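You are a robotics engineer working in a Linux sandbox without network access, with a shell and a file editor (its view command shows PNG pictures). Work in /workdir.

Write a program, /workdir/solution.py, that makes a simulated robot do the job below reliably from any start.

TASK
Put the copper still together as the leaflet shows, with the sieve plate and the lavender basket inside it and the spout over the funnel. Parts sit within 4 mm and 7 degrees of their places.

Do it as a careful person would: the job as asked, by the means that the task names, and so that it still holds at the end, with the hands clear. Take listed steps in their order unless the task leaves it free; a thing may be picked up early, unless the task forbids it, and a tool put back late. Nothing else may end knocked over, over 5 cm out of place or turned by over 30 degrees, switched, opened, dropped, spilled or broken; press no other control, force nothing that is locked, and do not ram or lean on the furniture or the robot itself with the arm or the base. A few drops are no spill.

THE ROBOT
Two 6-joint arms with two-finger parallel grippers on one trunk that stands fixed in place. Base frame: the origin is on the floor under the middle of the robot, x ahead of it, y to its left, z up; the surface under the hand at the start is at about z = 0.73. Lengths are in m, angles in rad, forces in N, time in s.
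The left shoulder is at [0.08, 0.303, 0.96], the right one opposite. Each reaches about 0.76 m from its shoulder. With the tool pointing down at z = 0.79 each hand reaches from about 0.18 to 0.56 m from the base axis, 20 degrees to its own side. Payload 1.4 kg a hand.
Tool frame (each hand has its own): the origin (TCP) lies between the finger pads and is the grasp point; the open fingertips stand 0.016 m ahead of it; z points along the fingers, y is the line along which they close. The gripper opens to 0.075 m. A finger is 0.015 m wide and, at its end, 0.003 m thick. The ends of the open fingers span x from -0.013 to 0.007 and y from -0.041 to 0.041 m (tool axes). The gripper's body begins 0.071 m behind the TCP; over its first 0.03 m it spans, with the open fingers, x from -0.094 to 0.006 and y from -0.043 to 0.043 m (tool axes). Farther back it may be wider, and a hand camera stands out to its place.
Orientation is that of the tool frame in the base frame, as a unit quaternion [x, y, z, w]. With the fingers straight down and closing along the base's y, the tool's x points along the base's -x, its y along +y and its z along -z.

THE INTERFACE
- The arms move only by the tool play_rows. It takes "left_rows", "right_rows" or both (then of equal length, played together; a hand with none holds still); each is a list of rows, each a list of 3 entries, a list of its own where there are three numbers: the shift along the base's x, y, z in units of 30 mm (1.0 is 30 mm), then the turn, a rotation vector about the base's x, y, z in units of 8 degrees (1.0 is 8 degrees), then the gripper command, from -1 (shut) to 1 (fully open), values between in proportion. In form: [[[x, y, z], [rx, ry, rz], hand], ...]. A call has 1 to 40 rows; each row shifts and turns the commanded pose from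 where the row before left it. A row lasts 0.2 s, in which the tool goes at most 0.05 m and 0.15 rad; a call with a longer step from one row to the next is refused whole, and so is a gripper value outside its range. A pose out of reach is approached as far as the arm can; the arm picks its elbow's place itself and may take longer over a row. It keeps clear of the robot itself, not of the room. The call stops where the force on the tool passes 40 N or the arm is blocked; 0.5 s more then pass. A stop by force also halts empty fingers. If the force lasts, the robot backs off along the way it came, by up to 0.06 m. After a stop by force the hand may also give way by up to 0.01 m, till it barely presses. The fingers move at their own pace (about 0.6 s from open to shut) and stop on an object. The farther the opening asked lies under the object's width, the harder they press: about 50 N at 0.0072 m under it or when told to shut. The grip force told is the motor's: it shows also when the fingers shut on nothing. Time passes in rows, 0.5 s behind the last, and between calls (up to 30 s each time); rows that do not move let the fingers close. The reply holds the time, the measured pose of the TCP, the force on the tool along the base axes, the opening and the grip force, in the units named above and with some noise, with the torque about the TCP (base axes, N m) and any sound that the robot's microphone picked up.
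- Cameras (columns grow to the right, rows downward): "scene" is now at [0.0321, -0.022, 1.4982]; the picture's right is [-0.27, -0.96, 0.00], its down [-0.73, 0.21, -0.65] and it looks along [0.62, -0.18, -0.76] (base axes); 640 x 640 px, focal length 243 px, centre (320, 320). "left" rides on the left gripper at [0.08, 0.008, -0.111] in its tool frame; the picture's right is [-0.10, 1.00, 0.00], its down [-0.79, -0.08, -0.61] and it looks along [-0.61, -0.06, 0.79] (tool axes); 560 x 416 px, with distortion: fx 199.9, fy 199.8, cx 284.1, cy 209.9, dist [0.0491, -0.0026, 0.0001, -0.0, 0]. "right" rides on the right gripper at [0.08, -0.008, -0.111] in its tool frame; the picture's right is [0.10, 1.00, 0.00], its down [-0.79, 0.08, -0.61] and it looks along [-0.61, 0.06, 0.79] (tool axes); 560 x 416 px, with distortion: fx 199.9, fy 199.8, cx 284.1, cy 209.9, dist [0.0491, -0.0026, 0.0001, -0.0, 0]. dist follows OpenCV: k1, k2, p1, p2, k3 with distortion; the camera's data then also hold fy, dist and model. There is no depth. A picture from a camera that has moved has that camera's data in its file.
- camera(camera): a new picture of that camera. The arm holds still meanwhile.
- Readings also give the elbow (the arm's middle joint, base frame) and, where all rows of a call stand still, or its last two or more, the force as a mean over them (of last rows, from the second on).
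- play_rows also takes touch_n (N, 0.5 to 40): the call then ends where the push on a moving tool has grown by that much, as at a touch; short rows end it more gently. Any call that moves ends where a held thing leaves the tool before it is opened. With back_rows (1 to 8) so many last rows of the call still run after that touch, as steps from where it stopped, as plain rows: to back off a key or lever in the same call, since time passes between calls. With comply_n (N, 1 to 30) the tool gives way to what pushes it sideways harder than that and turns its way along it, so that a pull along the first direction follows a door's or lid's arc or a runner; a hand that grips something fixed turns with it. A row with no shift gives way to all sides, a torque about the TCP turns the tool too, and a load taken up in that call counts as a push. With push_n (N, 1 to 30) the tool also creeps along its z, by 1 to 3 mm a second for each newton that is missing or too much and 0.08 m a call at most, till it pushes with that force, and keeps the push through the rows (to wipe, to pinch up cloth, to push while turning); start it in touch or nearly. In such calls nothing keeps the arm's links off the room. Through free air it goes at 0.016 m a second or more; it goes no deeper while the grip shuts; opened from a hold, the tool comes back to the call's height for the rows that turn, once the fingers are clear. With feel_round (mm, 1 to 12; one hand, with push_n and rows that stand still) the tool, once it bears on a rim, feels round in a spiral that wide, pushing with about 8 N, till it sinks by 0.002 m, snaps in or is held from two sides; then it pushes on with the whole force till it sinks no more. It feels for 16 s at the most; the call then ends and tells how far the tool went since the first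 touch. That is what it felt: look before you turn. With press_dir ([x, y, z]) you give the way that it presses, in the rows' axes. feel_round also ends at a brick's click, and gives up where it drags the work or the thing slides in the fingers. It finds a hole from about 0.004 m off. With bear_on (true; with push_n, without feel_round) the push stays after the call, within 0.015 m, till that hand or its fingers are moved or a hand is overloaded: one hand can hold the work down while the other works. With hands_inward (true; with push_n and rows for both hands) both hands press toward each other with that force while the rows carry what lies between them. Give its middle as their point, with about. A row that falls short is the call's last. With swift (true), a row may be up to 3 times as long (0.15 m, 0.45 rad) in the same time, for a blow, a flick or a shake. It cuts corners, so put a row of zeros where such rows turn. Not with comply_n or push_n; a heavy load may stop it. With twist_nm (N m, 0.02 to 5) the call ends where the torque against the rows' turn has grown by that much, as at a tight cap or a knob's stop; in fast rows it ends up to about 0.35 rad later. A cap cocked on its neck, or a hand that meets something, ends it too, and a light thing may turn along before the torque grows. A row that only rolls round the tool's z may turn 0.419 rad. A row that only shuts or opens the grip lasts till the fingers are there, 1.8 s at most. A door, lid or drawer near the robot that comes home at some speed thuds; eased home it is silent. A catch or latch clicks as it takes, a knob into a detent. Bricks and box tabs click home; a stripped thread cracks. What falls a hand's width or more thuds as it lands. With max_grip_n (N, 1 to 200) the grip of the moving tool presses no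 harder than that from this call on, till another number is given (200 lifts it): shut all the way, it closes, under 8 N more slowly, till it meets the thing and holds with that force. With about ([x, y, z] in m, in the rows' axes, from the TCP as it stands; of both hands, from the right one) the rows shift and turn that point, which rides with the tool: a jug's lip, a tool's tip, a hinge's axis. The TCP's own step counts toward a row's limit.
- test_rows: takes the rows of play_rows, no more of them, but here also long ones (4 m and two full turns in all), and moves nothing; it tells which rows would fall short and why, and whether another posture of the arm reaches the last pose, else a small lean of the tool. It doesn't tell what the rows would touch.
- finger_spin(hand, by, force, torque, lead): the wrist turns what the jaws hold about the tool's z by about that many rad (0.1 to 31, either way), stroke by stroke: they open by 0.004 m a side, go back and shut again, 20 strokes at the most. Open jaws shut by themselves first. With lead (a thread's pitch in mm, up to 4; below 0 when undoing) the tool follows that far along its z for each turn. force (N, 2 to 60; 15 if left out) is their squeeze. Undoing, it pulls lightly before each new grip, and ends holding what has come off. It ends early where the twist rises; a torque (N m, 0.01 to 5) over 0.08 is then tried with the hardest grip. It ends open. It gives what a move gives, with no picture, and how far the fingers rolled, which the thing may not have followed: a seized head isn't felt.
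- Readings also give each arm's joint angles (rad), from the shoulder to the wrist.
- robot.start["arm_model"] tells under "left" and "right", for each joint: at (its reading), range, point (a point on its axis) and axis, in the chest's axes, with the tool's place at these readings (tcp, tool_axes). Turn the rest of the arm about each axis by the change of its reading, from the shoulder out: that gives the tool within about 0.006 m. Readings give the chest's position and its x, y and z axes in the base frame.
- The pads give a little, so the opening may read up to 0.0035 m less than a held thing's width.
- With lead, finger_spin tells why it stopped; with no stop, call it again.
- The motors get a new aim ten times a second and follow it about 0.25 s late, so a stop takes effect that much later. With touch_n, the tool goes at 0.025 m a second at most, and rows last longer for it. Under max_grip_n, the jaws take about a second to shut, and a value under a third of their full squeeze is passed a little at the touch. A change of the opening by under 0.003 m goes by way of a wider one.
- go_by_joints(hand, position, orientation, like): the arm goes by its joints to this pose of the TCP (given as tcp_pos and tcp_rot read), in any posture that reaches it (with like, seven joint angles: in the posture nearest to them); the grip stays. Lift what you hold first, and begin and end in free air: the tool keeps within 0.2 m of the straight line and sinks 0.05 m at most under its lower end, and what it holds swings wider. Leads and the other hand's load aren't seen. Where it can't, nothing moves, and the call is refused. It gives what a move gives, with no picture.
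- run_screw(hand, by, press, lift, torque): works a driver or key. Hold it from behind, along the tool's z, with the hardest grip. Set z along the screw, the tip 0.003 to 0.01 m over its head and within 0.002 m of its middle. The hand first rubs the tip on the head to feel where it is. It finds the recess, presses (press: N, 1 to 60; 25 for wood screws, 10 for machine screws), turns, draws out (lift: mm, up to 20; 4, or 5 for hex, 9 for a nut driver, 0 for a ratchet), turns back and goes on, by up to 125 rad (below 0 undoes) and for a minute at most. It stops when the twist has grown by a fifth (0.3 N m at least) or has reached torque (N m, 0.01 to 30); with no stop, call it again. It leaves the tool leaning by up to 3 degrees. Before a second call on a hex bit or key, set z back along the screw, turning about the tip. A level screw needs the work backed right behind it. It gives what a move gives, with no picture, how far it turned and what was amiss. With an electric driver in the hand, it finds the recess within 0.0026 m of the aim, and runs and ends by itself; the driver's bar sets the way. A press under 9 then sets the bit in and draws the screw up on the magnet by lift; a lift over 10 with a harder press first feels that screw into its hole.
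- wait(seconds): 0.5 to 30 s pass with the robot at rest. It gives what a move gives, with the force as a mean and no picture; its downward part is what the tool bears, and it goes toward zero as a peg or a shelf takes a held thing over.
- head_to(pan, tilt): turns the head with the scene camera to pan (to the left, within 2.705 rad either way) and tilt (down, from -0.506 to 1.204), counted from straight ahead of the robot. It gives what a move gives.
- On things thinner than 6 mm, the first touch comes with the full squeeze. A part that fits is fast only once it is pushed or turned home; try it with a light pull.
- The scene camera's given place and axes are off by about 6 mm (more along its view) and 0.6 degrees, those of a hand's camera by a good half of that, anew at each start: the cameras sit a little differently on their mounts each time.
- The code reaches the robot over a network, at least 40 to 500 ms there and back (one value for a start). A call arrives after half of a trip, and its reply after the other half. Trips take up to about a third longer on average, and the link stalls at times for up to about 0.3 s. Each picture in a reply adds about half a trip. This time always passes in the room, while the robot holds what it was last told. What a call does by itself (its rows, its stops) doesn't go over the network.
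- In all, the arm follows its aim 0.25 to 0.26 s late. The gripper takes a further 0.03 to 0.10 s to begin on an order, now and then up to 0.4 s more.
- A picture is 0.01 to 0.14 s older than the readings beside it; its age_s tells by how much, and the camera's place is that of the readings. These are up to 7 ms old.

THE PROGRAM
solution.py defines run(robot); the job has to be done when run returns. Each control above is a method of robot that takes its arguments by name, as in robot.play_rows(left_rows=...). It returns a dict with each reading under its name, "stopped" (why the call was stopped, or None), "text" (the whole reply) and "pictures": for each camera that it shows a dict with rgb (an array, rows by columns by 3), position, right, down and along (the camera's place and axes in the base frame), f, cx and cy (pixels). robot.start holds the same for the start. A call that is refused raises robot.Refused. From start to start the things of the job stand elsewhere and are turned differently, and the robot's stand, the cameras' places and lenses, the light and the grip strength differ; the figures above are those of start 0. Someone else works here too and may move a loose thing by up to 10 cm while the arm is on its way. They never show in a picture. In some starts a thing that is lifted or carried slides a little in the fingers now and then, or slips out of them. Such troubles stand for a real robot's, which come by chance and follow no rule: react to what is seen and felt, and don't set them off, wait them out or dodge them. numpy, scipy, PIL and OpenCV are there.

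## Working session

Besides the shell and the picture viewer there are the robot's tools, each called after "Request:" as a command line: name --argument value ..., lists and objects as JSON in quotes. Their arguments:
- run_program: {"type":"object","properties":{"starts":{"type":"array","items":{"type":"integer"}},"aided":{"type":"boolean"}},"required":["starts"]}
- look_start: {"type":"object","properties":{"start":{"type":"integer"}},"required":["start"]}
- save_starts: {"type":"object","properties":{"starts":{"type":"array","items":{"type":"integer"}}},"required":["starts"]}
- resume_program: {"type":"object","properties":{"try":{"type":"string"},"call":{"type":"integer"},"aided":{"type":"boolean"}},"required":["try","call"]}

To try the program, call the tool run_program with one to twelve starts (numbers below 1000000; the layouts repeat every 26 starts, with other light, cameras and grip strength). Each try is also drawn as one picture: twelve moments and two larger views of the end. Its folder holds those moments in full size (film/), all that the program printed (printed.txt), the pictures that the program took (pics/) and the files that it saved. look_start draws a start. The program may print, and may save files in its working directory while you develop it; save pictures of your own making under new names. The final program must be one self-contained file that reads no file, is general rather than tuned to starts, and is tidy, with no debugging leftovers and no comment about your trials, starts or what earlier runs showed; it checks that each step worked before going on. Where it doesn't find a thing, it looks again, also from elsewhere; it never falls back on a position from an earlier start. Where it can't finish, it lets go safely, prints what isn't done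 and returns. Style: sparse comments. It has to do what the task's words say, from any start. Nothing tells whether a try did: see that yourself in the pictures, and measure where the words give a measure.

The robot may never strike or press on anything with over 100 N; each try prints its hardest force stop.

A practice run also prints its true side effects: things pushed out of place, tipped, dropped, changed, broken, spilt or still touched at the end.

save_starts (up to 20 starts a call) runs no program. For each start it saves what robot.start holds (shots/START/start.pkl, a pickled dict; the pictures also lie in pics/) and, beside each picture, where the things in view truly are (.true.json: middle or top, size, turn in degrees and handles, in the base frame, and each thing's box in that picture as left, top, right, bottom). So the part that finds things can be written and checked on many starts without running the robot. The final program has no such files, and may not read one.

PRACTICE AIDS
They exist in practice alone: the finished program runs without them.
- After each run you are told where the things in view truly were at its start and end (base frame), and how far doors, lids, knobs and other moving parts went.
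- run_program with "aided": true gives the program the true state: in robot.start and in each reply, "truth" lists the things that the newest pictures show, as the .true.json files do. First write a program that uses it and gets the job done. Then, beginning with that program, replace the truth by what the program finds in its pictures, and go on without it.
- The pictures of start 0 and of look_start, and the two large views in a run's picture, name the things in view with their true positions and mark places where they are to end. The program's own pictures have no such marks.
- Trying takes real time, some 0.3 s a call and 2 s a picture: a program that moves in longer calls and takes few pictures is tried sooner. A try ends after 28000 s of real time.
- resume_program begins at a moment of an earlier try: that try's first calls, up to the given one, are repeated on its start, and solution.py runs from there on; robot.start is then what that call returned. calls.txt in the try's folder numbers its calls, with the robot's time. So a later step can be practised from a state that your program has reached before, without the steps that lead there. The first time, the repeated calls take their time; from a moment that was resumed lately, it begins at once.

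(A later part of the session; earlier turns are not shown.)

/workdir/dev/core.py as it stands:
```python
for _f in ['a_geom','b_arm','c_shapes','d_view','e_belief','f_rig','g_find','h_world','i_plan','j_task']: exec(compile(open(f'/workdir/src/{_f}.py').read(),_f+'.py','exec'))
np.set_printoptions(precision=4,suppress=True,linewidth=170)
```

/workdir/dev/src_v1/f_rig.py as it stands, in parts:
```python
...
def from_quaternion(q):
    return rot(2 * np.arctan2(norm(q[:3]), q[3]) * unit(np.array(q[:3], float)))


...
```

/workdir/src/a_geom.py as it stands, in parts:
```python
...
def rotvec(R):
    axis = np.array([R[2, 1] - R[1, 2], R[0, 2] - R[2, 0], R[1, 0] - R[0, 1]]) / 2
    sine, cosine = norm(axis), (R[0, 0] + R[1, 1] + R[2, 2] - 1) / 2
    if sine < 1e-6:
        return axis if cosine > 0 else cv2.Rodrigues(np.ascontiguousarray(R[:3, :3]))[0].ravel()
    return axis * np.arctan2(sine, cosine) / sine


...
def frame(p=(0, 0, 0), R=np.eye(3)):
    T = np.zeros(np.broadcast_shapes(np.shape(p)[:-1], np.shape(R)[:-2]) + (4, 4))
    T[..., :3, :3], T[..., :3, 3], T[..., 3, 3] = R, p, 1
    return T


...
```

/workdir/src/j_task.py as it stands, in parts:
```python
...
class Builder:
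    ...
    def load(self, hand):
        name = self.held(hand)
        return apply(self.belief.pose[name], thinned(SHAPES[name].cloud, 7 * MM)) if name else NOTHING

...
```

```bash
cd /workdir; cat src/j_task.py
```

```text
# ---------------------------------------------------------------- the job

SQUEEZE = 16
HIGH = TABLE + 0.095  # above every loose part, wherever it may have got to
PATIENCE = 10


class Setback(Exception):
    """A step did not work out; the state of things must be looked at anew."""


def slide_spread(tool, down, turn, astray=0.3):
    """How a held thing may have moved between the pads, as a twist in the tool's frame."""
    cov, gravity = variances(np.array([astray, 0.2, astray]) * MM, np.array([0.5, turn, 0.5]) * DEG), tool[2, :3] * (1, 0, 1)
    cov[:3, :3] += np.outer(gravity, gravity) * (down * MM) ** 2
    return cov


class Builder:
    def __init__(self, robot):
        self.world = World()
        self.belief = self.world.belief
        self.rig = Rig(robot, self.belief)
        self.parked, self.doubted, self.tries = set(), set(), collections.Counter()
        self.origin, self.clearness = None, 0.0

    # Moving

    def held(self, hand):
        return next((name for name, holder in self.belief.holder.items() if holder == hand), None)

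    def load(self, hand):
        name = self.held(hand)
        return apply(self.belief.pose[name], thinned(SHAPES[name].cloud, 7 * MM)) if name else NOTHING

    def span(self, hand):
        return self.rig.width(hand) if self.held(hand) else self.rig.opening[hand]

    def guard(self, hand, stopped):
        name = self.held(hand)
        if name and self.rig.width(hand) < 3 * MM:
            self.belief.drop(name)
            raise Setback(f'the {name} slipped out of the fingers')
        if stopped:
            raise Setback(f'the {hand} arm: {stopped}')

    def travel(self, hand, q, floor=TABLE):
        self.park(other(hand))
        belief, arm = self.belief, self.world.arm(hand)
        route = arm.route(self.world.terrain(floor=floor), belief.joints(hand), q, self.span(hand), self.load(hand))
        if route is None and floor > TABLE:
            return self.travel(hand, q)
        if route is None:
            raise Setback(f'no clear way for the {hand} arm')
        self.parked.discard(hand)
        self.guard(hand, self.rig.follow(hand, [belief.reading_for(hand, q) for q in route]))

    def park(self, hand):
        if hand not in self.parked:
            self.travel(hand, PARK[hand], HIGH)
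            self.parked.add(hand)

    def glide(self, hand, T, pace=0.012, **options):
        """A short straight move of the real tool to a pose."""
        start = self.rig.pose(hand)
        twist = difference(forward(hand, self.belief.reading_for(hand, self.world.arm(hand).joints(T)[0])), start)
        shares = np.linspace(0, 1, int(max(norm(twist[:3]) / pace, norm(twist[3:]) / 0.06) + 2.8))[1:]
        self.guard(hand, self.rig.play(hand, [nudged(start, twist * s * (2 - s)) for s in shares], **options))

    def hover(self, hand, T):
        return self.world.arm(hand).hover(self.world.terrain(), T, self.span(hand), self.load(hand))

    def rise(self, hand):
        self.glide(hand, self.hover(hand, self.belief.tool(hand)))

    def align(self, hand, T, points, tolerance, slack):
        """Works against the joints' friction until these points of the tool are over where they would be at T.

        The tool keeps sinking meanwhile, since a change of direction would cost millimetres.
        """
        for lap in range(6):
            miss = apply(self.belief.tool(hand), points) - apply(T, points)
            height = miss[:, 2].mean()
            if norm(miss[:, :2], axis=1).max() < tolerance and -1.5 * MM < height < slack:
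                return lap
            self.glide(hand, shifted(T, Z * (min(0.7 * height, 0.8 * slack) if height > 0 else height * (height > -1.5 * MM))))
        return 6

    def press(self, hand, T, mouth):
        """Lowers the tool in short steps until it no longer follows. Returns its height over T and the push."""
        owed = 0
        for _ in range(16):
            gap = self.belief.tool(hand)[2, 3] - T[2, 3]
            if gap < -6 * MM or owed > (3.5 if gap < 2.5 * MM else 7) * MM:
                break
            step = min(gap - 6 * MM, 0.02) if 0.01 < gap < mouth - 4 * MM and owed < 3 * MM else 4 * MM
            self.glide(hand, shifted(T, (gap - step) * Z), 0.006)
            owed = max(owed + step - gap + self.belief.tool(hand)[2, 3] - T[2, 3], 0)
        return gap, owed

    # Looking

    def look(self, camera):
        view = self.rig.photo(camera)
        self.world.observe(view)
        for name, (support, edges) in view.seen.items():
            if name in ('base', *self.world.resting_parts()) and edges > 30:
                if support < 0.26:
                    self.doubted.add(name)
        return view

    def survey(self):
        world, belief, rig = self.world, self.belief, self.rig
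        for hand in HANDS:
            rig.follow(hand, [PARK[hand]])
            self.parked.add(hand)
        rig.take(rig.robot.head_to(pan=-0.2, tilt=1.0))
        views = [rig.photo('scene')]
        views[0].fixed = views[0].blockers = world.robot_layout(views[0])
        clues = [Clues(views[0])]
        for name in ('table', 'base', 'leaflet'):
            world.place_fixture(name, clues)
        world.find_boards(clues)
        world.find_cloth(clues)
        front, left = belief.pose['table'][:2, 3] + (-0.35, 0.53)
        columns = {'left': (left - 0.14, max(left - 0.4, 0)), 'right': (min(left - 0.66, -0.1), max(left - 0.92, -0.6))}
        for hand in HANDS:
            for y, order in zip(columns[hand], (1, -1)):
                for ahead, lean in ((0.1, 0), (0.17, 20), (0.27, 30))[::order]:
                    x = max(front + ahead, 0.25 + ahead / 4)
                    azimuth = np.arctan2(y - root(hand)[1], x - root(hand)[0]) / 2
                    q, margin = inverse(hand, frame((x, y, 0.92), pointing(azimuth, lean * DEG)))
                    if margin > 0.03:
                        rig.follow(hand, [q], 0.04)
                        views.append(rig.photo(hand))
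            rig.follow(hand, [PARK[hand]], 0.04)
        views.append(rig.photo('scene'))
        world.review(views)
        world.review(views)
        clues = [Clues(view) for view in views]
        world.find_boards(clues)
        world.review(views)
        world.find_cloth(clues)
        world.find_parts(list(PARTS), clues)
        world.review(views)
        for name in world.resting_parts():
            world.settle(name)

    def vantage(self, hand, point, near, earlier):
        """Joint angles for a clear picture of a point from well above the loose parts, unlike the earlier ones."""
        arm, terrain = self.world.arm(hand), self.world.terrain(floor=HIGH)
        azimuth, lean, back = np.mgrid[0:360:15, -20:61:20, 70:200:30].reshape(3, -1)
        tools = frame(point, pointing(azimuth * DEG, lean * DEG)) @ frame(np.outer(back * MM, -Z))
        q, margin = arm.joints(tools)
        sight = unit((tools @ MOUNT[hand])[:, :3, 3] - point)
        cost = norm((q - near) * EFFORT, axis=1) + back / 100 \
            + sum(4 * np.maximum(sight @ unit(view.pose[:3, 3] - point), 0) ** 4 for view in earlier)
        good = np.flatnonzero(margin > 0.1)
        good = good[arm.room(terrain, q[good], self.span(hand), self.load(hand)) > 0.012]
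        others = [(SHAPES[name], inv(T)) for name, T in self.world.resting_parts().items()
                  if norm(apply(T, SHAPES[name].centre) - point) > 0.02]
        for k in good[np.argsort(cost[good])[:40]]:
            spots, eye = point + 0.015 * sight[k] + 0.012 * spins(4)[:, 0], (tools[k] @ MOUNT[hand])[:3, 3]
            cost[k] += 5 * max((shape.hides(apply(T, eye), apply(T, spots)).mean() for shape, T in others), default=0)
        good = good[np.argsort(cost[good])[:40]] if len(good) else good
        return q[good[0]] if len(good) else None

    def view_of(self, point, earlier, hand=None, near=None):
        """One more picture of a point, by the given hand or the nearer one."""
        hand = hand or next(iter(HANDS.keys() - self.parked), 'left' if point[1] > 0 else 'right')
        for hand in (hand, other(hand)):
            q = self.vantage(hand, point, self.belief.joints(hand) if near is None else near, earlier)
            if q is not None:
                self.travel(hand, q, HIGH)
                return self.look(hand)
        for hand in HANDS:
            self.park(hand)
        return self.look('scene')

    def inspect(self, name, views=(), needed=2, hand=None, near=None):
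        """Confirms from different sides where a resting thing is, or else looks for it."""
        belief, views = self.belief, list(views)
        point = apply(belief.pose[name], SHAPES[name].centre * (1, 1, 1.4))
        while len(views) < 3:
            views.append(self.view_of(point, views, hand, near))
            self.note('inspect', name, views[-1])
            support, edges = np.array([view.seen.get(name, (0, 0)) for view in views]).T
            if len(views) >= needed and support @ edges >= (0.5 if len(views) < 3 else SURE) * edges.sum():
                break
            near = None
        else:
            belief.drop(name)
            self.find([name], views)
        self.doubted.discard(name)
        if name in self.world.resting_parts():
            self.world.settle(name)

    def find(self, names, views):
        clues = [Clues(view) for view in views]
        if 'base' in names:
            self.world.place_fixture('base', clues)
        self.world.find_parts([name for name in names if name in PARTS], clues)
        self.note('found %s' % {n: self.world.log.get(n) for n in names if n in self.belief.pose}, names[0])
        return all(name in self.belief.pose for name in names)

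    def search(self, names):
        """Looks for lost things: where they were last, then all over the table, each time from other places."""
        belief, lap = self.belief, max(self.tries[name] for name in names)
        rng, views = np.random.default_rng(lap), []
        for name in names[:2]:
            if name in belief.last_seen:
                point, around = np.r_[belief.last_seen.pop(name)[:2, 3], TABLE + 0.03], []
                for _ in range(3):
                    around.append(self.view_of(point, around))
                    self.note('search', name, around[-1])
                views += around
        if views and self.find(names, views):
            return
        for ahead, aside in itertools.product((-0.2, 0), (0.36, 0.12, -0.12, -0.36)):
            point = np.r_[belief.pose['table'][:2, 3] + (ahead, aside * (1 if ahead else -1)) + rng.normal(size=2) * 0.03, TABLE + 0.04]
            point[0] = np.clip(point[0], 0.28, 0.62)
            views.append(self.view_of(point, views[-1:], 'left' if point[1] > 0 else 'right'))
        for hand in HANDS:
            self.park(hand)
        views.append(self.look('scene'))
        if not self.find([name for name in names if name not in belief.pose], views):
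            raise Setback('not found: ' + ', '.join(name for name in names if name not in belief.pose))

    # Handling

    def slide(self, name, *spread):
        A = lever(-self.belief.pose[name][:3, 3])
        self.belief.loosen(name, A @ slide_spread(self.belief.tool(self.belief.holder[name]), *spread) @ A.T)

    def look_at_load(self, name, *spread):
        """Fits the held part anew, and searches for it between the pads if its edges are not where they were."""
        belief, hand, shape = self.belief, self.belief.holder[name], SHAPES[name]
        self.slide(name, *spread)
        view = self.look(hand)
        support, edges = view.seen.get(name, (0, 0))
        if edges > 30 and support < max(self.clearness - 0.1, 0.5):
            view.blockers = [entry for entry in view.blockers if entry[0] != name]
            tool, options = belief.tool(hand), []
            for down, turn in itertools.product((0, 4, 8, 13, 19), (0, -7, 7, -15, 15, -25, 25, -38, 38)):
                T = tool @ frame(-down * MM * unit(tool[2, :3] * (1, 0, 1)), turns(1, turn * DEG)) @ belief.pose[name]
                A = lever(tool[:3, 3] - apply(T, shape.centre)) @ both(tool)
                options.append(fit(shape, T, A @ slide_spread(tool, 3, 5, 0.7) @ A.T, [view]))
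            T, better, _ = max(options, key=lambda option: option[1])
            self.note('slide? %.2f -> %.2f %s' % (support, better, np.round(difference(T, belief.world(name)) * ([1e3] * 3 + [1 / DEG] * 3), 1)), name)
            if better > support + 0.02:
                belief.pose[name] = inv(tool) @ T
                self.slide(name, 2, 3, 1)
                view = self.look(hand)
                support = view.seen.get(name, (0, 0))[0]
        self.clearness = support
        return view

    def pick(self, name, hand, grasp, row):
        belief, rig, grasps = self.belief, self.rig, grasps_of(name)
        width = grasps.width[row]
        self.travel(hand, self.world.arm(hand).joints(self.hover(hand, belief.pose[name] @ grasp))[0])
        for height in (0.01, 0):
            view = self.look(hand)
            self.note('hover' if height else 'at grasp', name, view, difference(belief.tool(hand), belief.pose[name] @ grasp))
            support, edges = view.seen.get(name, (0, 0))
            if edges > 30 and support < 0.36:
                self.doubted.add(name)
                raise Setback(f'the {name} is not where it was')
            if height:
                self.glide(hand, shifted(belief.pose[name] @ grasp, height * Z))
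            self.align(hand, belief.pose[name] @ grasp, 0 * Z[None], 1.5 * MM, 1.5 * MM)
        self.doubted.discard(name)
        self.origin, self.clearness = belief.pose[name], support
        rig.set_opening(hand, 0, still=6, max_grip_n=SQUEEZE)
        self.note('shut %.1f of %.1f' % (rig.width(hand) * 1e3, width * 1e3), name, None, difference(belief.tool(hand), belief.pose[name] @ grasp))
        if abs(rig.width(hand) - width + MM) > 3.5 * MM:
            rig.set_opening(hand, min(width + SPARE, OPEN), still=4)
            self.doubted.add(name)
            raise Setback(f'the {name} was not properly in the fingers')
        belief.hand_over(name, hand)
        self.slide(name, 0.3, 1.5, 0.4)
        ends = list(grasps.axis[row])
        for point in ends + [ends[0] + 0.03 * np.rint(cross(Z, grasp[:3, 1]))] * (PARTS[name].ways == 4):
            belief.centre_in_grip(name, point)
        self.rise(hand)
        self.note('lifted', name, self.look_at_load(name, 1.2, 2))

    def best_release(self, name, targets):
        """The one of these poses, or of their likes by symmetry, at which the held part is best let go of."""
        belief, hand = self.belief, self.belief.holder[name]
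        arm, terrain = self.world.arm(hand), self.world.terrain()
        poses = (np.array(targets)[:, None] @ frame(R=spins(PARTS[name].ways or 48))).reshape(-1, 4, 4)
        tools = poses @ inv(belief.pose[name])
        rise = terrain.lift(apply(poses[0], SHAPES[name].cloud), 3) + 0.02
        q, margin = arm.joints(np.array([tools, shifted(tools, rise * Z)]))
        margin = margin.min(0)
        cost = 3 * np.exp(-margin.clip(0) / 0.15) + 0.15 * dot(q[0, :, 4:], q[0, :, 4:]) - 2 * -tools[:, 2, 2] + 6 * tools[:, 2, 1] ** 2
        good = np.flatnonzero((margin > 0.03) & (tools[:, 2, 2] < 0.2))
        good = good[np.argsort(cost[good])[:400]]
        cost = cost[good] + tightness(arm.room(terrain, q[0, good], min(self.span(hand) + LET_GO, OPEN)) + 0.7 * MM)
        return poses[good[cost.argmin()]] if np.isfinite(cost).any() else None

    def put(self, name, target, final):
        """Lowers the held part into its seat, or on to a free spot, and lets go once it is felt and seen to be down."""
        world, belief, hand = self.world, self.belief, self.belief.holder[name]
        planned, mouth = target @ inv(belief.pose[name]), world.terrain().lift(apply(target, SHAPES[name].cloud), 3)
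        tips = np.array([[-0.06, 0, 0.056], [0.06, 0, 0]] if name == 'swan' else [[0, 0, 0]])

        def aim(height=0.0):
            pose = spun(name, world.goal(name) if final else target, planned @ belief.pose[name])
            return shifted(pose @ inv(belief.pose[name]), height * Z)

        def look(tag, *spread):
            view = self.look_at_load(name, *spread)
            self.note(tag, name, view, difference(belief.tool(hand), aim()))
            if final and self.doubted & set(bearers(name)):
                raise Setback(f'the seat of the {name} has moved')

        self.travel(hand, world.arm(hand).joints(self.hover(hand, aim()))[0])
        look('over', 0.6, 1)
        if norm(difference(aim(), planned) * (1, 1, 1, 0.06, 0.06, 0.06)) > 0.012:
            raise Setback(f'the {name} has slid in the fingers')
        for lap in range(4):
            self.glide(hand, aim(mouth + 0.009))
            for height in (4 * MM, 2.5 * MM) if final else (4 * MM,):
                look('near', 0.2, 0.4, 0.1)
                n = self.align(hand, aim(mouth + height), apply(belief.pose[name], tips), (0.5 if final else 2) * MM, 3 * MM)
                self.note('aligned %d' % n, name, None, difference(belief.tool(hand), aim(mouth)))
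            gap, owed = self.press(hand, aim(), mouth)
            self.note('pressed gap %.1f of %.1f owed %.1f' % (gap * 1e3, mouth * 1e3, owed * 1e3), name)
            if not final:
                break
            for bearer in bearers(name):
                belief.loosen(bearer, resting(0.5, 0.3) if bearer == 'base' else resting(0.6, 1, 0.2, 0.6))
            self.slide(name, 1, 2, 0.3 if gap < 3 * MM else 1.2)
            if gap > 3 * MM and abs(gap - mouth) < 5 * MM:
                belief.expect(name, shifted(belief.world(name), (mouth - gap) * Z), resting(99, 99, 1, 99), PARTS[name].parent)
            look('down', 0, 0, 0)
            if gap < 3 * MM and world.misfit(name) < LEEWAY.get(name, 5 * MM):
                break
        else:
            self.rise(hand)
            return False
        self.rig.opening[hand] = min(self.rig.width(hand) + LET_GO + MM, OPEN)
        self.rig.play(hand, [shifted(self.rig.pose(hand), 0.6 * owed * Z)], still=4)
        belief.hand_over(name, None)
        T = belief.pose[name]
        if not final and tilt_of(T) < 30 * DEG:
            belief.put(name, straightened(SHAPES[name], T), resting(3, 3, 3, 1))
            belief.pose[name][2, 3] = apply(T, SHAPES[name].cloud)[:, 2].min()
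        belief.loosen(name, loose(1.5, 3))
        self.rise(hand)
        view = self.look(hand)
        self.note('left', name, view)
        self.inspect(name, [view], hand=hand)
        self.note('misfit %.1f' % (world.misfit(name) * 1e3) if final and name in belief.pose else 'aside', name)
        return True

    def put_aside(self, name, planned=()):
        world, belief = self.world, self.belief
        terrain, present = world.terrain(), belief.world(name)

        def anywhere(rotations):
            return [standing(name, R @ release, spot) for spot in world.free_spots(name, terrain) for R in spins(12) for release in rotations]

        choices = (lambda: planned,
                   lambda: [self.origin] * int(self.origin[2, 3] < TABLE + 0.04 and not world.collides(name, self.origin)),
                   lambda: anywhere([way[0] for group in relay_attitudes(name, self.origin) for way in group]),
                   lambda: anywhere([present[:3, :3]]))
        for choice in choices:
            targets = choice()
            target = self.best_release(name, targets) if targets else None
            if target is not None:
                return self.put(name, target, False)
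        raise Setback(f'nowhere to put the {name}')

    def carry(self, name, wanted):
        """Brings a part to its seat or a step nearer to it; if it is not wanted there, out of the way."""
        world, belief, planned = self.world, self.belief, []
        if name not in belief.holder:
            terrain, before = world.terrain([name]), belief.pose[name]
            plan = plan_transfer(name, before, world.goal(name) if wanted else None, [world.arm(hand) for hand in HANDS],
                                 terrain, functools.cache(lambda: world.free_spots(name, terrain)), max(self.tries[name] - 3, 0))
            if plan is None:
                self.doubted.add(name)
                raise Setback(f'no way to take the {name}')
            cost, hand, grasp, row, target, final = plan
            self.note('plan %s c%.1f lean %.0f %.0f %s' % (hand, cost, 180 - tilt_of(before @ grasp) / DEG, 180 - tilt_of(target @ grasp) / DEG, final or 'relay t%.0f' % (tilt_of(target) / DEG)), name)
            self.rig.opening[hand] = min(grasps_of(name).width[row] + SPARE, OPEN)
            upright = tilt_of(before) < 3 * DEG
            belief.loosen(name, resting(1.5, 3) if upright else loose(2, 4))
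            self.inspect(name, needed=1 if upright else 2, hand=hand, near=world.arm(hand).joints(self.hover(hand, before @ grasp))[0])
            if name not in belief.pose:
                return
            belief.pose[name] = spun(name, belief.pose[name], before)
            if norm(difference(belief.pose[name] @ grasp, before @ grasp) * (1, 1, 1, 0.05, 0.05, 0.05)) > 0.008:
                return
            self.pick(name, hand, grasp, row)
            planned = [] if final else [target]
        target = self.best_release(name, [world.goal(name)]) if wanted and not planned else None
        if target is None or not self.put(name, target, True):
            self.put_aside(name, planned)

    def recover(self):
        for hand in HANDS.keys() - self.parked:
            arm = self.world.arm(hand)
            if not self.held(hand) and self.rig.opening[hand] == 0:
                self.rig.set_opening(hand, 0.03)
            if arm.room(self.world.terrain(), self.belief.joints(hand), self.span(hand), self.load(hand)) < 0.01:
                self.rise(hand)

    def note(self, *args):
        pass

    def advance(self):
        """Does the next thing that is due."""
        world, belief = self.world, self.belief
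        self.doubted &= belief.pose.keys() - belief.holder.keys()
        lost = [name for name in ('base', *PARTS) if name not in belief.pose]
        if self.doubted:
            name = min(self.doubted, key=['base', *PARTS].index)
            self.tries['doubt ' + name] += 1
            belief.loosen(name, resting(2, 1) if name == 'base' else loose(1.5, 3))
            self.inspect(name)
        elif lost:
            self.tries.update(lost)
            self.search(lost)
        else:
            due = self.left_to_do()[0]
            name = next(iter(belief.holder), None) or world.blocker(due) or due
            self.tries[name] += 1
            self.carry(name, name == due and not world.blocker(due))

    def left_to_do(self):
        return [name for name in PARTS if not self.world.in_place(name)]

    def build(self):
        self.survey()
        self.recovering = False
        while (self.left_to_do() or self.doubted) and max(self.tries.values(), default=0) < PATIENCE:
            try:
                if self.recovering:
                    self.recovering = False
                    self.tries['recover'] += 0.3
                    self.recover()
                self.advance()
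            except Setback as setback:
                self.note('SETBACK %s' % setback, 'base')
                self.recovering = True
        for hand in HANDS:
            self.park(hand)
        print('not done:', self.left_to_do(), dict(self.tries))
```

```bash
cd /workdir; cat dev/dg.py; cat dev/m.py; cat dev/t_small.py; cat dev/data.py; head -60 runs/016_start5/notes.txt | cut -c1-170; du -sh runs; df -h . | tail -1
```

```text
import sys,re,glob
for d in sorted(glob.glob('/workdir/runs/%s'%sys.argv[1]),key=lambda d:int(d.split('start')[1])):
    L=open(d+'/notes.txt').read().split('\n');out=[];mis=[]
    for l in L:
        m=re.search(r'misfit ([\d.]+)',l);g=re.search(r'gap (-?[\d.]+)',l);s=re.search(r'slide\? ([\d.]+) -> ([\d.]+)',l)
        if m: mis.append(l.split()[1][:3]+m[1])
        if 'SETBACK' in l or 'found' in l or 'relay' in l or (g and not -3<float(g[1])<3) or (s and float(s[2])>float(s[1])+.02):
            out.append(re.sub(r' +',' ',re.sub(r'np.float64\(([\d.]{4})\d*\)',r'\1',re.sub(r' F-?\d.*','',l.replace('base     SETBACK','!')))).strip()[:110])
    print('==',d.split('/')[-1],' '.join(mis));print('  '+' ; '.join(out[:int(sys.argv[2]) if sys.argv[2:] else 25]))
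import sys,cv2,glob
from show import *
fs=[f for a in sys.argv[3:] for f in sorted(glob.glob('/workdir/runs/'+a))];c=int(sys.argv[1]);r=int(sys.argv[2])
ims=[]
for f in fs:
    im=cv2.imread(f);h,w=im.shape[:2];im=im[max(h//2-int(r*.8),0):h//2+int(r*1.2),max(w//2-r,0):w//2+r].copy() if r else im
    cv2.putText(im,f.split('/')[-1][:-4],(3,15),0,.5,(0,255,255),1);ims.append(im)
sheet('/workdir/pics/a.png',ims,c)
from t_small0 import *
for s in map(int,sys.argv[1:]):
    V,tr,W,G=load(s);C=[Clues(v) for v in V];t0=time.time();B=W.belief
    W.find_parts(list(PARTS),C);out='%2d %.0fs'%(s,time.time()-t0)
    for n in PARTS:
        if n not in B.pose: out+=' | %s T%d MISSING'%(n,tr[n]['tilt']);continue
        T=B.pose[n];U=G@truth_pose(tr[n]);sh=SHAPES[n]
        e=norm(apply(T,sh.centre)-apply(U,sh.centre))*1e3 if not tr[n]['tilt'] or n!='bucket' else norm(apply(T,sh.centre)-apply(G,np.array(tr[n]['centre'])))*1e3
        a=tilt_of(T)/DEG;y=wrap(yaw_of(T)-yaw_of(U),2*np.pi/max(PARTS[n].ways,1))/DEG*(PARTS[n].ways>0 and not tr[n]['tilt'])
        if e>6 or abs(a-tr[n]['tilt'])>3 or abs(y)>4 or W.log[n][2]<.5: out+=' | %s e%.0f t%.0f/%d y%.0f s%.2f %.2f'%(n,e,a,tr[n]['tilt'],y,*W.log[n][:2])
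    print(out,flush=True)
    pickle.dump((B,W.log),open(rundir(s)+'/stage2.pkl','wb'))
import glob,pickle,json
from shapes0 import *
from show import *
def rundir(s): return [d for d in sorted(glob.glob(f'/workdir/runs/01[123]_start{s}'))][0]
def survey(s):
    L=pickle.load(open(rundir(s)+'/log.pkl','rb'));V=[];truth={}
    for c in ['scene','left','right']:
        for t in json.load(open(f'/workdir/shots/{s}/pics/000_{c}.true.json'))['things']: truth[NAMES.get(t['name'],t['name'])]=t
    for e in L:
        v=View(e['cam'],e['pic']);v.q={h:inverse(h,e['T'][h])[0] for h in HANDS};v.width=e['w'];V.append(v)
        for t in e['truth'] or []: truth[NAMES.get(t['name'],t['name'])]=t
    return V,truth
def calibrated(s):
    V,tr=survey(s);P,E,poses=pickle.load(open(rundir(s)+'/calib.pkl','rb'))
    for v,p in zip(V,P): v.pose=p
    return V,tr,E,poses
 31 flask    plan right c4.4 lean 30 30 True
 33 flask    inspect   F-1 1 0 w52 | flas 0.71/66 | abs t0 b-t -11.2 1.5 -0.5 t0.0
 35 flask    hover     e1.6 -0.8 60.2 r0.5 F-0 0 0 w52 | flas 0.76/92 | abs t0 b-t -11.3 1.6 -0.3 t0.1
 38 flask    at grasp  e-0.3 0.2 0.7 r0.3 F-1 0 1 w52 | flas 0.69/92 | abs t0 b-t -11.6 1.5 -0.3 t0.1
 39 flask    shut 32.9 of 34.0 e-0.5 -0.9 -0.0 r0.3
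 41 flask    lifted    F-1 -0 -1 w33 | flas 0.61/86 | abs t1 b-t -12.0 1.8 -0.7 t1.9
 43 flask    over      e-0.9 -6.0 34.3 r1.1 F1 0 -1 w33 | flas 0.78/84 base 0.75/287 | true -1 -104 57 t1 b-t -0.5 1.0 0.3 t0.8
 45 flask    near      e3.0 1.6 22.2 r0.8 F-0 0 -0 w33 | flas 0.77/83 base 0.73/275 | true 3 -96 46 t2 b-t -0.4 0.6 -0.7 t0.8
 51 flask    aligned 6 e-0.0 -1.4 3.7 r0.4 F0 1 -0 w33
 52 flask    near      e0.8 -1.0 9.9 r0.4 F0 1 -0 w33 | flas 0.78/83 base 0.74/254 | true 0 -99 33 t1 b-t 0.3 0.9 -0.1 t0.3
 53 flask    aligned 1 e0.0 0.4 3.7 r0.1 F-1 1 0 w33
 57 flask    pressed gap -0.9 of 6.1 owed 5.3 F-1 -0 4 w33
 58 flask    down      e1.1 0.4 -0.1 r0.3 F-1 -0 4 w33 | flas 0.77/55 base 0.70/249 | true 0 -97 23 t1 b-t 0.6 0.4 -0.1 t0.3
 61 flask    left      F-0 1 -2 w46 | flas 0.76/65 base 0.77/294 | true 1 -97 23 t0 b-t -0.3 0.1 -0.6 t2.3
 63 flask    inspect   F-1 1 -1 w46 | flas 0.72/47 base 0.73/195 | true 1 -97 23 t0 b-t -1.1 0.2 0.2 t1.3
 63 flask    misfit 0.8
 63 pillar   plan right c3.2 lean 10 10 True
 65 pillar   inspect   F1 0 0 w36 | pill 0.68/65 base 0.77/197 | abs t0 b-t -9.1 2.0 0.2 t0.0
 67 pillar   hover     e0.5 -0.2 40.2 r0.4 F2 -1 -0 w36 | pill 0.67/63 base 0.76/232 | abs t0 b-t -9.2 1.7 0.1 t0.0
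 70 pillar   at grasp  e1.0 -0.2 1.6 r0.4 F-0 -0 1 w36 | pill 0.57/76 base 0.77/207 | abs t0 b-t -9.1 1.7 0.1 t0.0
 72 pillar   shut 17.7 of 18.0 e-1.2 -0.1 -0.5 r0.5
 74 pillar   lifted    F0 -1 -1 w18 | pill 0.69/94 base 0.75/237 | abs t1 b-t -9.4 0.5 -0.1 t0.4
 76 pillar   over      e-0.0 -2.2 40.6 r0.8 F-2 -0 0 w18 | pill 0.71/93 base 0.74/347 | true 0 -37 73 t1 b-t 0.1 -0.1 -0.4 t0.6
 78 pillar   near      e0.8 -1.1 22.4 r0.5 F1 0 0 w18 | pill 0.74/94 base 0.72/341 | true 0 -36 55 t1 b-t 0.6 0.0 -0.6 t0.3
 84 pillar   aligned 6 e0.3 -0.6 4.0 r0.1 F0 0 -1 w18
 85 pillar   near      e0.8 0.4 16.0 r0.2 F0 0 -1 w18 | pill 0.74/96 base 0.74/342 | true 0 -35 48 t0 b-t 0.6 0.4 0.0 t0.1
 87 pillar   aligned 2 e-0.0 0.1 1.9 r0.2 F0 1 -0 w18
 91 pillar   pressed gap 1.8 of 12.1 owed 3.9 F-1 1 0 w18
 92 pillar   down      e0.4 -0.4 1.6 r2.7 F-1 1 0 w18 | pill 0.74/72 base 0.73/342 | true 0 -35 34 t0 b-t -1.4 -0.6 -0.5 t2.6
 95 pillar   left      F0 0 0 w31 | pill 0.76/67 base 0.75/341 | true 0 -35 32 t0 b-t -2.9 -0.1 1.5 t2.1
 97 pillar   inspect   F-0 0 -1 w31 | pill 0.69/82 base 0.72/255 | true 0 -35 32 t0 b-t -0.4 0.4 0.3 t0.0
 97 pillar   misfit 1.0
 97 burner   plan right c9.5 lean 12 0 True
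 99 burner   inspect   F0 1 0 w48 | burn 0.60/62 base 0.74/241 | abs t11 b-t -8.5 -0.2 0.2 t12.1
101 burner   inspect   F-1 -0 0 w48 | burn 0.57/69 base 0.74/37 | abs t11 b-t -8.6 -0.1 0.4 t11.4
103 burner   hover     e0.1 -3.3 44.1 r1.0 F-0 -1 1 w48 | burn 0.65/80 base 0.78/197 | abs t11 b-t -8.5 -0.1 0.5 t12.0
107 burner   at grasp  e0.6 -0.0 0.0 r0.8 F-0 0 0 w48 | burn 0.67/97 base 0.79/145 | abs t11 b-t -8.6 -0.1 0.5 t11.7
108 burner   shut 29.2 of 30.0 e-1.7 -0.7 -3.1 r0.7
110 burner   lifted    F-0 0 0 w29 | burn 0.64/98 base 0.78/182 | abs t11 b-t -7.9 0.5 -0.3 t10.6
112 burner   over      e-0.6 5.8 28.8 r1.7 F1 0 -1 w29 | burn 0.59/98 base 0.81/100 | abs t10 b-t -8.3 0.7 -0.6 t10.0
114 burner   near      e-1.0 -0.0 12.8 r0.4 F1 1 0 w29 | burn 0.59/98 base 0.82/85 | abs t11 b-t -8.6 0.8 -0.7 t11.3
118 burner   aligned 4 e-0.4 -1.5 4.5 r0.3 F-4 -3 -0 w29
122 burner   pressed gap -1.0 of 3.6 owed 6.9 F-1 -1 1 w29
125 burner   left      F1 1 -1 w42 | burn 0.57/75 base 0.77/130 | abs t12 b-t -9.6 1.2 -4.2 t9.1
127 burner   inspect   F-0 0 0 w42 | burn 0.41/52 base 0.74/227 | abs t12 b-t -8.4 0.5 -0.4 t10.4
127 burner   aside    
127 burner   plan right c9.4 lean 10 0 True
129 burner   inspect   F0 -0 0 w48 | burn 0.56/65 base 0.73/237 | abs t12 b-t -8.1 0.1 -0.4 t12.4
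131 burner   inspect   F-1 -0 -1 w48 | burn 0.55/70 base 0.63/39 | abs t12 b-t -8.3 0.2 -0.2 t11.7
133 burner   hover     e0.8 -2.4 44.1 r0.8 F-2 -0 1 w48 | burn 0.71/80 base 0.79/213 | abs t12 b-t -8.2 0.4 -0.2 t12.4
136 burner   at grasp  e0.2 -0.8 -0.6 r0.5 F0 -0 -1 w48 | burn 0.68/97 base 0.79/150 | abs t12 b-t -8.3 0.4 -0.3 t12.3
137 burner   shut 29.0 of 30.0 e-1.9 -2.7 -4.7 r0.9
139 burner   lifted    F1 0 -1 w29 | burn 0.63/98 base 0.79/193 | abs t11 b-t -7.8 0.4 0.1 t11.8
141 burner   over      e0.1 -0.5 26.6 r0.2 F1 -0 -1 w29 | burn 0.62/98 base 0.78/202 | abs t12 b-t -7.1 0.9 -0.7 t12.1
143 burner   near      e3.5 1.8 23.0 r0.8 F-0 1 0 w29 | burn 0.62/98 base 0.78/190 | abs t13 b-t -7.7 0.3 -0.3 t12.8
145 burner   aligned 2 e1.1 1.0 3.7 r0.1 F-0 -1 -0 w29
148 burner   pressed gap -1.1 of 3.5 owed 3.8 F-0 0 1 w29
151 burner   left      F1 0 -0 w42 | burn 0.71/79 base 0.79/214 | abs t12 b-t -8.4 0.6 0.4 t11.6
153 burner   inspect   F0 -1 0 w42 | burn 0.66/69 base 0.72/32 | abs t12 b-t -8.6 0.7 0.7 t11.3
153 burner   aside    
1.9G	runs
/dev/vda        252G  3.4G   78G   5% /
```

```bash
cd /workdir; python dev/dg.py '016*' 40; grep -n "burner" runs/016_start5/notes.txt | sed -n 30,60p | cut -c1-150
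```

```text
== 016_start0 fla1.1
  31 ! the flask is not where it was ; 37 flask found {'flask': (0.66, 0.66, 0.56)} ; 74 ! no way to take the pillar ; 78 ! no way to take the pillar ; 82 ! no way to take the pillar ; 86 ! no way to take the pillar ; 90 ! no way to take the pillar ; 94 ! no way to take the pillar ; 98 ! no way to take the pillar ; 102 ! no way to take the pillar ; 106 ! no way to take the pillar ; 110 ! no way to take the pillar
== 016_start2 fla0.6 pil0.5 bur0.6 fun1.2 sto0.8 buc2.0 boi0.8 coi1.6 sie0.9 col0.9 bas0.8 hel0.9 swa0.9 the389.5
  149 burner pressed gap 4.0 of 6.1 owed 8.7 ; 209 coil found {'coil': (0.63, 0.66, 0.5)} ; 286 boiler slide? 0.52 -> 0.64 [ 4.7 -0.3 -1.8 -0.2 -2.6 0. ] ; 317 coil found {'coil': (0.63, 0.63, 0.5)} ; 334 ! the coil slipped out of the fingers ; 341 coil found {'coil': (0.59, 0.60, 0.56)} ; 460 column pressed gap 6.1 of 16.6 owed 7.1 ; 644 thermometer pressed gap 8.0 of 11.0 owed 7.2 ; 661 thermometer found {'thermometer': (0.40, 0.31, 0.38)} ; 661 ! no way to take the thermometer ; 668 thermometer found {'thermometer': (0.43, 0.46, 0.38)} ; 672 ! no way to take the thermometer ; 679 thermometer found {'thermometer': (0.40, 0.44, 0.44)} ; 679 ! no way to take the thermometer ; 685 ! no way to take the thermometer ; 691 ! no way to take the thermometer ; 695 ! no way to take the thermometer ; 699 ! no way to take the thermometer ; 705 ! no way to take the thermometer ; 711 ! no way to take the thermometer
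== 016_start4 fla1.4 pil1.0 bur0.6 fun1.0 sto0.8 buc1.5 boi1.2 coi1.8 sie1.1 col1.2 bas1.1 hel0.9 swa1.6 the2.5
  62 flask pressed gap 6.3 of 6.1 owed 8.3 ; 72 flask pressed gap 5.8 of 6.1 owed 7.4 ; 137 pillar pressed gap 11.4 of 12.1 owed 8.3 ; 156 pillar pressed gap 11.5 of 12.1 owed 10.2 ; 175 pillar pressed gap 11.7 of 12.1 owed 8.5 ; 186 pillar pressed gap 9.5 of 11.7 owed 8.3 ; 193 pillar found {'pillar': (0.73, 0.73, 0.5)} ; 193 pillar plan right c19.3 lean 30 60 relay t0 ; 251 pillar pressed gap 10.5 of 12.1 owed 9.6 ; 270 pillar pressed gap 11.1 of 12.1 owed 9.5 ; 301 ! the burner is not where it was ; 307 burner found {'burner': (0.59, 0.61, 0.56)} ; 691 swan pressed gap 7.6 of 9.1 owed 7.6 ; 739 thermometer pressed gap -5.0 of 11.0 owed 5.4 ; 757 thermometer pressed gap -4.5 of 11.0 owed 5.0
== 016_start5 fla0.8 pil1.0 bur0.8 fun1.6 sto1.1 buc1.5 boi1.4 coi1.9 sie1.0 col1.7 bas1.4 hel1.3 swa2.0 the5.6 the2.9
  186 burner pressed gap 3.0 of 6.1 owed 8.3 ; 617 thermometer pressed gap -3.9 of 11.1 owed 6.4 ; 648 thermometer pressed gap -3.4 of 11.1 owed 4.9
== 016_start6 fla1.5 pil1.4 bur1.2 fun0.6 sto1.1 buc1.8 boi0.8 coi1.9 sie1.1 col1.2 bas0.6 hel0.5 swa0.5 the2.3
  318 coil slide? 0.45 -> 0.48 [-5.2 -2.9 0. -2.1 3.8 -0. ] ; 321 coil slide? 0.50 -> 0.59 [ 6.5 2.8 -0.1 1.9 -4.5 0. ] ; 559 thermometer pressed gap -5.5 of 11.0 owed 7.1
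== 016_start7 fla2.2 pil1.6 bur1.1 fun1.4 sto0.8 buc1.9 boi0.6 coi2.3 sie0.8 bas1.8 hel0.7 swa0.9 the3.1
  44 flask slide? 0.65 -> 0.69 [ 2.6 0.8 -1.5 0.7 -2.1 -0. ] ; 177 funnel pressed gap 7.0 of 12.1 owed 7.1 ; 191 funnel pressed gap 7.5 of 12.1 owed 8.1 ; 192 funnel slide? 0.54 -> 0.57 [-0.6 0. -1.2 -0.3 2.6 0. ] ; 205 funnel pressed gap 12.1 of 12.1 owed 8.4 ; 223 funnel pressed gap 3.3 of 12.1 owed 7.1 ; 265 funnel pressed gap 11.5 of 12.1 owed 9.1 ; 468 coil pressed gap 3.2 of 57.8 owed 9.5 ; 574 column found {} ; 580 column found {'column': (0.59, 0.59, 0.56)} ; 704 ! the thermometer is not where it was
62:155 burner   inspect   F0 1 -0 w48 | burn 0.59/65 base 0.75/238 | abs t12 b-t -8.8 0.3 0.5 t12.6
63:157 burner   inspect   F-1 -0 -0 w48 | burn 0.55/73 base 0.65/34 | abs t12 b-t -8.9 0.3 0.6 t11.8
64:159 burner   hover     e1.1 -3.3 43.8 r0.7 F-1 -2 -0 w48 | burn 0.73/80 base 0.79/217 | abs t12 b-t -8.9 0.4 0.7 t12.2
65:162 burner   at grasp  e0.1 1.0 0.9 r0.5 F-0 1 1 w48 | burn 0.66/97 base 0.79/150 | abs t12 b-t -8.9 0.5 0.7 t12.1
66:163 burner   shut 29.0 of 30.0 e-2.3 -0.9 -2.0 r0.9
67:165 burner   lifted    F-1 -0 -0 w29 | burn 0.62/100 base 0.79/193 | abs t11 b-t -7.8 0.9 -0.1 t10.0
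68:167 burner   over      e-0.8 3.5 32.9 r2.1 F-1 0 -1 w29 | burn 0.59/100 base 0.72/249 | true -1 89 54 t2 b-t 0.8 -0.7 -0.1 t2.1
69:169 burner   near      e2.8 -0.0 23.0 r0.9 F-1 0 0 w29 | burn 0.60/100 base 0.72/244 | true 3 85 44 t1 b-t 0.3 0.0 -0.0 t0.7
70:175 burner   aligned 6 e0.8 -0.8 3.7 r0.3 F0 -0 -0 w29
71:176 burner   near      e2.0 -0.4 9.9 r0.4 F0 -0 -0 w29 | burn 0.64/99 base 0.72/232 | true 2 85 31 t0 b-t 0.4 -0.4 -0.1 t0.3
72:182 burner   aligned 6 e0.1 0.2 4.6 r0.1 F-1 -0 -1 w29
73:186 burner   pressed gap 3.0 of 6.1 owed 8.3 F-1 -1 2 w29
74:187 burner   down      e0.3 1.0 5.0 r0.8 F-1 -1 2 w29 | burn 0.61/100 base 0.68/222 | true 0 86 25 t0 b-t 0.7 -0.0 0.9 t0.8
75:189 burner   near      e0.1 0.4 4.8 r0.7 F1 -1 -1 w29 | burn 0.60/100 base 0.71/217 | true 0 86 25 t1 b-t 0.5 -0.6 0.7 t0.6
76:195 burner   aligned 6 e-1.1 -1.2 4.9 r0.2 F0 0 -1 w29
77:196 burner   near      e0.1 -0.5 10.8 r0.3 F0 0 -1 w29 | burn 0.61/100 base 0.69/230 | true 0 85 31 t1 b-t 0.4 -0.4 0.7 t0.3
78:196 burner   aligned 0 e0.1 -0.5 4.7 r0.3 F0 0 -1 w29
79:200 burner   pressed gap 0.6 of 6.1 owed 5.8 F-0 -1 1 w29
80:201 burner   down      e0.6 -0.3 1.1 r0.7 F-0 -1 1 w29 | burn 0.57/87 base 0.67/214 | true 1 85 21 t1 b-t -0.0 -0.3 1.0 t0.7
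81:204 burner   left      F-0 0 1 w42 | burn 0.72/94 base 0.72/260 | true 1 85 21 t0 b-t -0.2 0.1 1.2 t0.3
82:206 burner   inspect   F1 0 0 w42 | burn 0.64/66 base 0.79/186 | true 1 85 21 t0 b-t 0.0 -0.0 0.4 t0.7
83:206 burner   misfit 0.8
```

```bash
cd /workdir; cat dev/t_small0.py; cat dev/show.py; cat dev/x_fric.py | head -50; ls runs/016_start0 | head -20; ls runs/016_start0/pics | head -30; cat runs/016_start0/calls.txt | head -40 | cut -c1-200
```

```text
from data import *
import sys,time
def load(s):
    V,tr=survey(s);PW,B=pickle.load(open(rundir(s)+'/stage1.pkl','rb'));W=World();W.belief=B
    now=dict(B.q)
    for v,(p,w) in zip(V,PW):
        v.pose,v.white=p,w
        for h in HANDS: B.advance(h,v.q[h])
        L=W.robot_layout(v)
        if v.name in HANDS:
            D=v.pose@inv(B.camera(v));L=[(n,sh,D@T if n.startswith(v.name) else T) for n,sh,T in L]
        v.fixed=L
    G=B.pose['base']@inv(truth_pose(tr['base']))
    return V,tr,W,G
if __name__=='__main__':
  for s in map(int,sys.argv[1:]):
    V,tr,W,G=load(s);C=[Clues(v) for v in V];W.explain(C);t0=time.time()
    print('start',s)
    for n,part in PARTS.items():
        t=time.time();sh=part.shape
        spots=seeds(sh,C,W.places(0.005,sh.centre[2]+np.array([0,.014])),8)
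        c=apply(G,np.array(tr[n]['centre']));d=[norm(p-c[:2]) for p in spots];t1=time.time()
        rots={0:spins(1),4:spins(6,np.pi/2),1:spins(24)}[part.ways]
        F=candidates(sh,C,spots,rots,LEVELS,loose(3,6),4)
        print('  %-11s T%3d seed %d %2.0f |'%(n,tr[n]['tilt'],np.argmin(d),min(d)*1e3),' '.join('%.2f/%3d e%3.0f t%2.0f;'%(a,w,norm(apply(T,sh.centre)-c)*1e3,tilt_of(T)/DEG) for a,w,T in F),'%.1f %.1f'%(t1-t,time.time()-t1))
from core import *
def draw(view,scale=3,crop=None,names=None,gamma=.85,dots=True):
    im=view.rgb[...,::-1];x0,y0,x1,y1=crop or (0,0,*view.size)
    M=np.array([[scale,0,-x0*scale+(scale-1)/2],[0,scale,-y0*scale+(scale-1)/2]],float)
    im=cv2.warpAffine(im,M,(int((x1-x0)*scale),int((y1-y0)*scale)),flags=cv2.INTER_CUBIC);im=(255*(im/255)**gamma).astype(np.uint8)
    for n,s,T in view.blockers:
        if (names and n not in names) or not view.may_show(s,T) or not dots: continue
        o=Outline(view,s,T,n)
        for p in o.pixels@M[:,:2].T+M[:,2]: cv2.circle(im,tuple(np.rint(p*8).astype(int)),6 if scale>2.5 else 3,(255,255,0) if n.endswith(':') else (0,255,0),-1,cv2.LINE_AA,3)
    return im
def zoom(view,name,S=300,pad=1.05,upright=True):
    s,T=[(s,T) for n,s,T in view.blockers if n==name][0]
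    p=view.project(apply(T,np.vstack(s.hulls)))[0];c=(p.min(0)+p.max(0))/2;r=min((p.max(0)-p.min(0)).max()/2*pad+5,250)
    im=draw(view,S/(2*r),(c[0]-r,c[1]-r,c[0]+r+1,c[1]+r+1),[name])[:S,:S]
    return im[::-1,::-1] if view.name!='scene' and upright else im
def sheet(out,ims,cols):
    H=max(i.shape[0] for i in ims);W=max(i.shape[1] for i in ims)
    M=np.zeros((H*((len(ims)+cols-1)//cols),W*cols,3),np.uint8)
    for k,i in enumerate(ims): M[k//cols*H:k//cols*H+i.shape[0],k%cols*W:k%cols*W+i.shape[1]]=i
    cv2.imwrite(out,M)
from spy import *
def run(robot):
    B=Belief();rig=Rig(robot,B);h='right';log=[]
    cmd=[rig.pose(h)]
    def go(poses,still=0,tag=''):
        P=[cmd[0],*poses];steps=[difference(b,a) for a,b in zip(P,P[1:])]+[np.zeros(6)]*still
        rows=[[(s[:3]/.03).tolist(),(s[3:]/(8*DEG)).tolist(),1] for s in steps]
        r=robot.play_rows(right_rows=rows);rig.take(r);cmd[0]=P[-1]
        log.append((tag,r['t'],inverse(h,cmd[0])[0],B.q[h].copy(),r['right_joint angles'],r['stopped'],r['right_contact_force']))
    def line(q,n,**k):
        a=inverse(h,cmd[0])[0];go(forward(h,np.linspace(a,q,n+1)[1:]),**k)
    q0=inverse(h,frame((.45,-.2,.93),pointing(.3,20*DEG)))[0]
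    line(q0,14,tag='long')
    for k in range(10): go([],1,'still')
    for k in range(3):
        r=robot.wait(seconds=3);rig.take(r);log.append(('wait',r['t'],inverse(h,cmd[0])[0],B.q[h].copy(),r['right_joint angles'],r['stopped'],r['right_contact_force']))
    q=q0.copy()
    for sgn,n in((1,10),(-1,16),(1,12)):
        for k in range(n):
            q=q+sgn*.003*np.array([1,1,1,-1,1,1]);line(q,1,still=1,tag='ramp')
    for k in range(4): go([],3,'still')
    rng=np.random.default_rng(0)
    for k in range(12):
        q=q0+rng.normal(size=6)*.06;line(q,4,still=2,tag='move')
        go([],3,'still')
        if k%2: go(forward(h,q+np.outer([1,1,-.85,-.85,.7,.7,-.55,-.55,.4,.4,-.25,-.25,0],[.008,.016,.02,-.02,.012,.012])),1,'dither')
        else: go([],14,'hold')
    pickle.dump(log,open('log.pkl','wb'))
calls.txt
film
film.png
log.pkl
notes.txt
pics
printed.txt
rec.pkl
solution.py
v029_flask_inspect.jpg
v031_flask_hover.jpg
v033_flask_inspect.jpg
v035_flask_inspect.jpg
v037_flask_inspect.jpg
v039_flask_inspect.jpg
v041_flask_hover.jpg
v044_flask_at.jpg
v048_flask_lifted.jpg
v050_flask_over.jpg
v052_flask_near.jpg
000_left.json
000_left.png
000_right.json
000_right.png
000_scene.json
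000_scene.png
005_scene.json
005_scene.png
008_left.json
008_left.png
010_left.json
010_left.png
013_left.json
013_left.png
015_left.json
015_left.png
018_left.json
018_left.png
022_right.json
022_right.png
024_right.json
024_right.png
027_right.json
027_right.png
029_right.json
029_right.png
032_right.json
032_right.png
034_scene.json
034_scene.png
1 2.6 s play_rows
2 5.1 s play_rows
3 6.6 s head_to
4 7.0 s camera
5 15.3 s play_rows
6 15.8 s camera
7 18.4 s play_rows
8 18.9 s camera
9 21.6 s play_rows
10 22.0 s camera
11 25.1 s play_rows
12 25.5 s camera
13 28.2 s play_rows
14 28.6 s camera
15 32.9 s play_rows
16 35.8 s play_rows
17 36.2 s camera
18 38.9 s play_rows
19 39.4 s camera
20 42.0 s play_rows
21 42.5 s camera
22 46.0 s play_rows
23 46.5 s camera
24 49.2 s play_rows
25 49.6 s camera
26 53.7 s play_rows
27 54.1 s camera
28 88.6 s play_rows
29 89.1 s camera
30 92.1 s play_rows
31 92.5 s camera
32 95.6 s play_rows
33 96.0 s camera
34 102.3 s play_rows
35 102.7 s camera
36 111.4 s play_rows
37 111.8 s camera
38 118.8 s play_rows
39 119.2 s camera
40 122.5 s play_rows
```

```bash
cd /workdir; cat > dev/t_mount.py <<'E'
from core import *
import pickle,glob
def stream(f):
    f=open(f,'rb');out=[]
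    while True:
        try: out.append(pickle.load(f))
        except Exception: return out
if __name__=='__main__':
  for d in sorted(glob.glob('/workdir/runs/016*')):
    L=stream(d+'/log.pkl');R=stream(d+'/rec.pkl');res={'left':[],'right':[]}
    for r in R:
        h=r['cam']
        if h not in HANDS: continue
        k=r['n']-1
        if L[k][0]!='camera': continue
        j=k
        while h+'_tcp_pos' not in L[j][2]: j-=1
        T=frame(L[j][2][h+'_tcp_pos'],from_quaternion(L[j][2][h+'_tcp_rot']))
        p=r['pic'];u,_,v=np.linalg.svd(np.array([p['right'],p['down'],p['along']],float).T);told=frame(p['position'],u@v)
        U=told@inv(MOUNT[h]);D=inv(T)@U
        res[h].append(np.r_[D[:3,3]*1e3,rotvec(D[:3,:3])*1e3,(U[:3,3]-T[:3,3])*1e3,k-j])
    for h in res:
        if res[h]: a=np.array(res[h]);print(d[-6:],h,len(a),a.mean(0).round(2),a.std(0).round(2))
  print([ (k,v) for k,v in L[3][2].items()], r['pic'])
E
cd dev; python t_mount.py
```

```text
start0 right 33 [ 0.82 -0.18 -0.42  0.28  0.17 -0.43 -1.5  -0.84 -0.12  1.  ] [0.75 1.25 0.33 1.62 1.68 1.08 0.21 0.17 0.29 0.  ]
start2 left 25 [-0.02 -0.56 -0.34  0.95 -1.78  0.37 -0.33 -0.5   0.32  1.04] [0.24 0.2  0.16 1.32 1.   0.58 0.2  0.19 0.14 0.2 ]
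start2 right 165 [-0.68  0.4   0.32  0.85 -1.44 -0.3   1.05  0.83  0.08  1.01] [0.57 0.82 0.43 1.02 1.1  0.85 0.2  0.19 0.17 0.08]
start4 left 76 [-0.07 -0.72 -0.35  0.94 -0.64  0.2  -0.56 -0.66  0.4   1.  ] [0.43 0.37 0.26 0.89 1.11 0.79 0.21 0.2  0.2  0.  ]
start4 right 120 [-0.77  1.09  0.22  0.49 -0.28 -0.05  1.16  1.47  0.14  1.  ] [0.93 0.85 0.47 1.02 0.97 0.94 0.18 0.2  0.22 0.  ]
start5 left 10 [-0.01 -0.73  0.02 -0.01 -1.31  1.1  -0.36 -0.64  0.04  1.  ] [0.18 0.27 0.25 0.57 0.98 0.46 0.28 0.22 0.2  0.  ]
start5 right 166 [-0.59  0.49  0.45  0.42 -1.53  0.39  0.97  0.82  0.04  1.01] [0.6  0.75 0.36 1.06 1.12 0.9  0.22 0.31 0.29 0.08]
start6 left 50 [-0.35  0.2  -0.27 -0.03 -0.6   0.04  0.5  -0.06  0.43  1.  ] [0.45 0.24 0.2  0.94 0.83 0.82 0.21 0.18 0.14 0.  ]
start6 right 97 [ 1.04  1.02 -0.44 -0.38 -0.98 -0.14 -1.95  0.9   0.26  1.02] [1.02 1.14 0.43 0.79 0.96 0.87 0.2  0.23 0.23 0.14]
start7 left 63 [-0.17  0.09  0.18 -0.09  0.45 -2.21  0.47 -0.13  0.13  1.  ] [0.46 0.29 0.23 1.2  1.74 1.11 0.21 0.24 0.24 0.  ]
start7 right 124 [ 1.18  1.32 -0.24 -0.77  1.3  -1.65 -1.77  1.03 -0.16  1.02] [0.67 0.8  0.33 1.44 1.43 1.12 0.24 0.26 0.23 0.13]
[('stopped', None), ('text', 'taken'), ('taken', '')] {'position': array([0.36  , 0.0016, 1.0089]), 'right': array([ 0.4527,  0.8737, -0.1782]), 'down': array([-0.0053,  0.2023,  0.9793]), 'along': array([ 0.8916, -0.4424,  0.0962]), 'f': 199.9, 'cx': 284.1, 'cy': 209.9, 'fy': 199.8, 'dist': array([ 0.0491, -0.0026,  0.0001, -0.    ,  0.    ]), 'model': 'radial', 'age_s': 0.116}
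```

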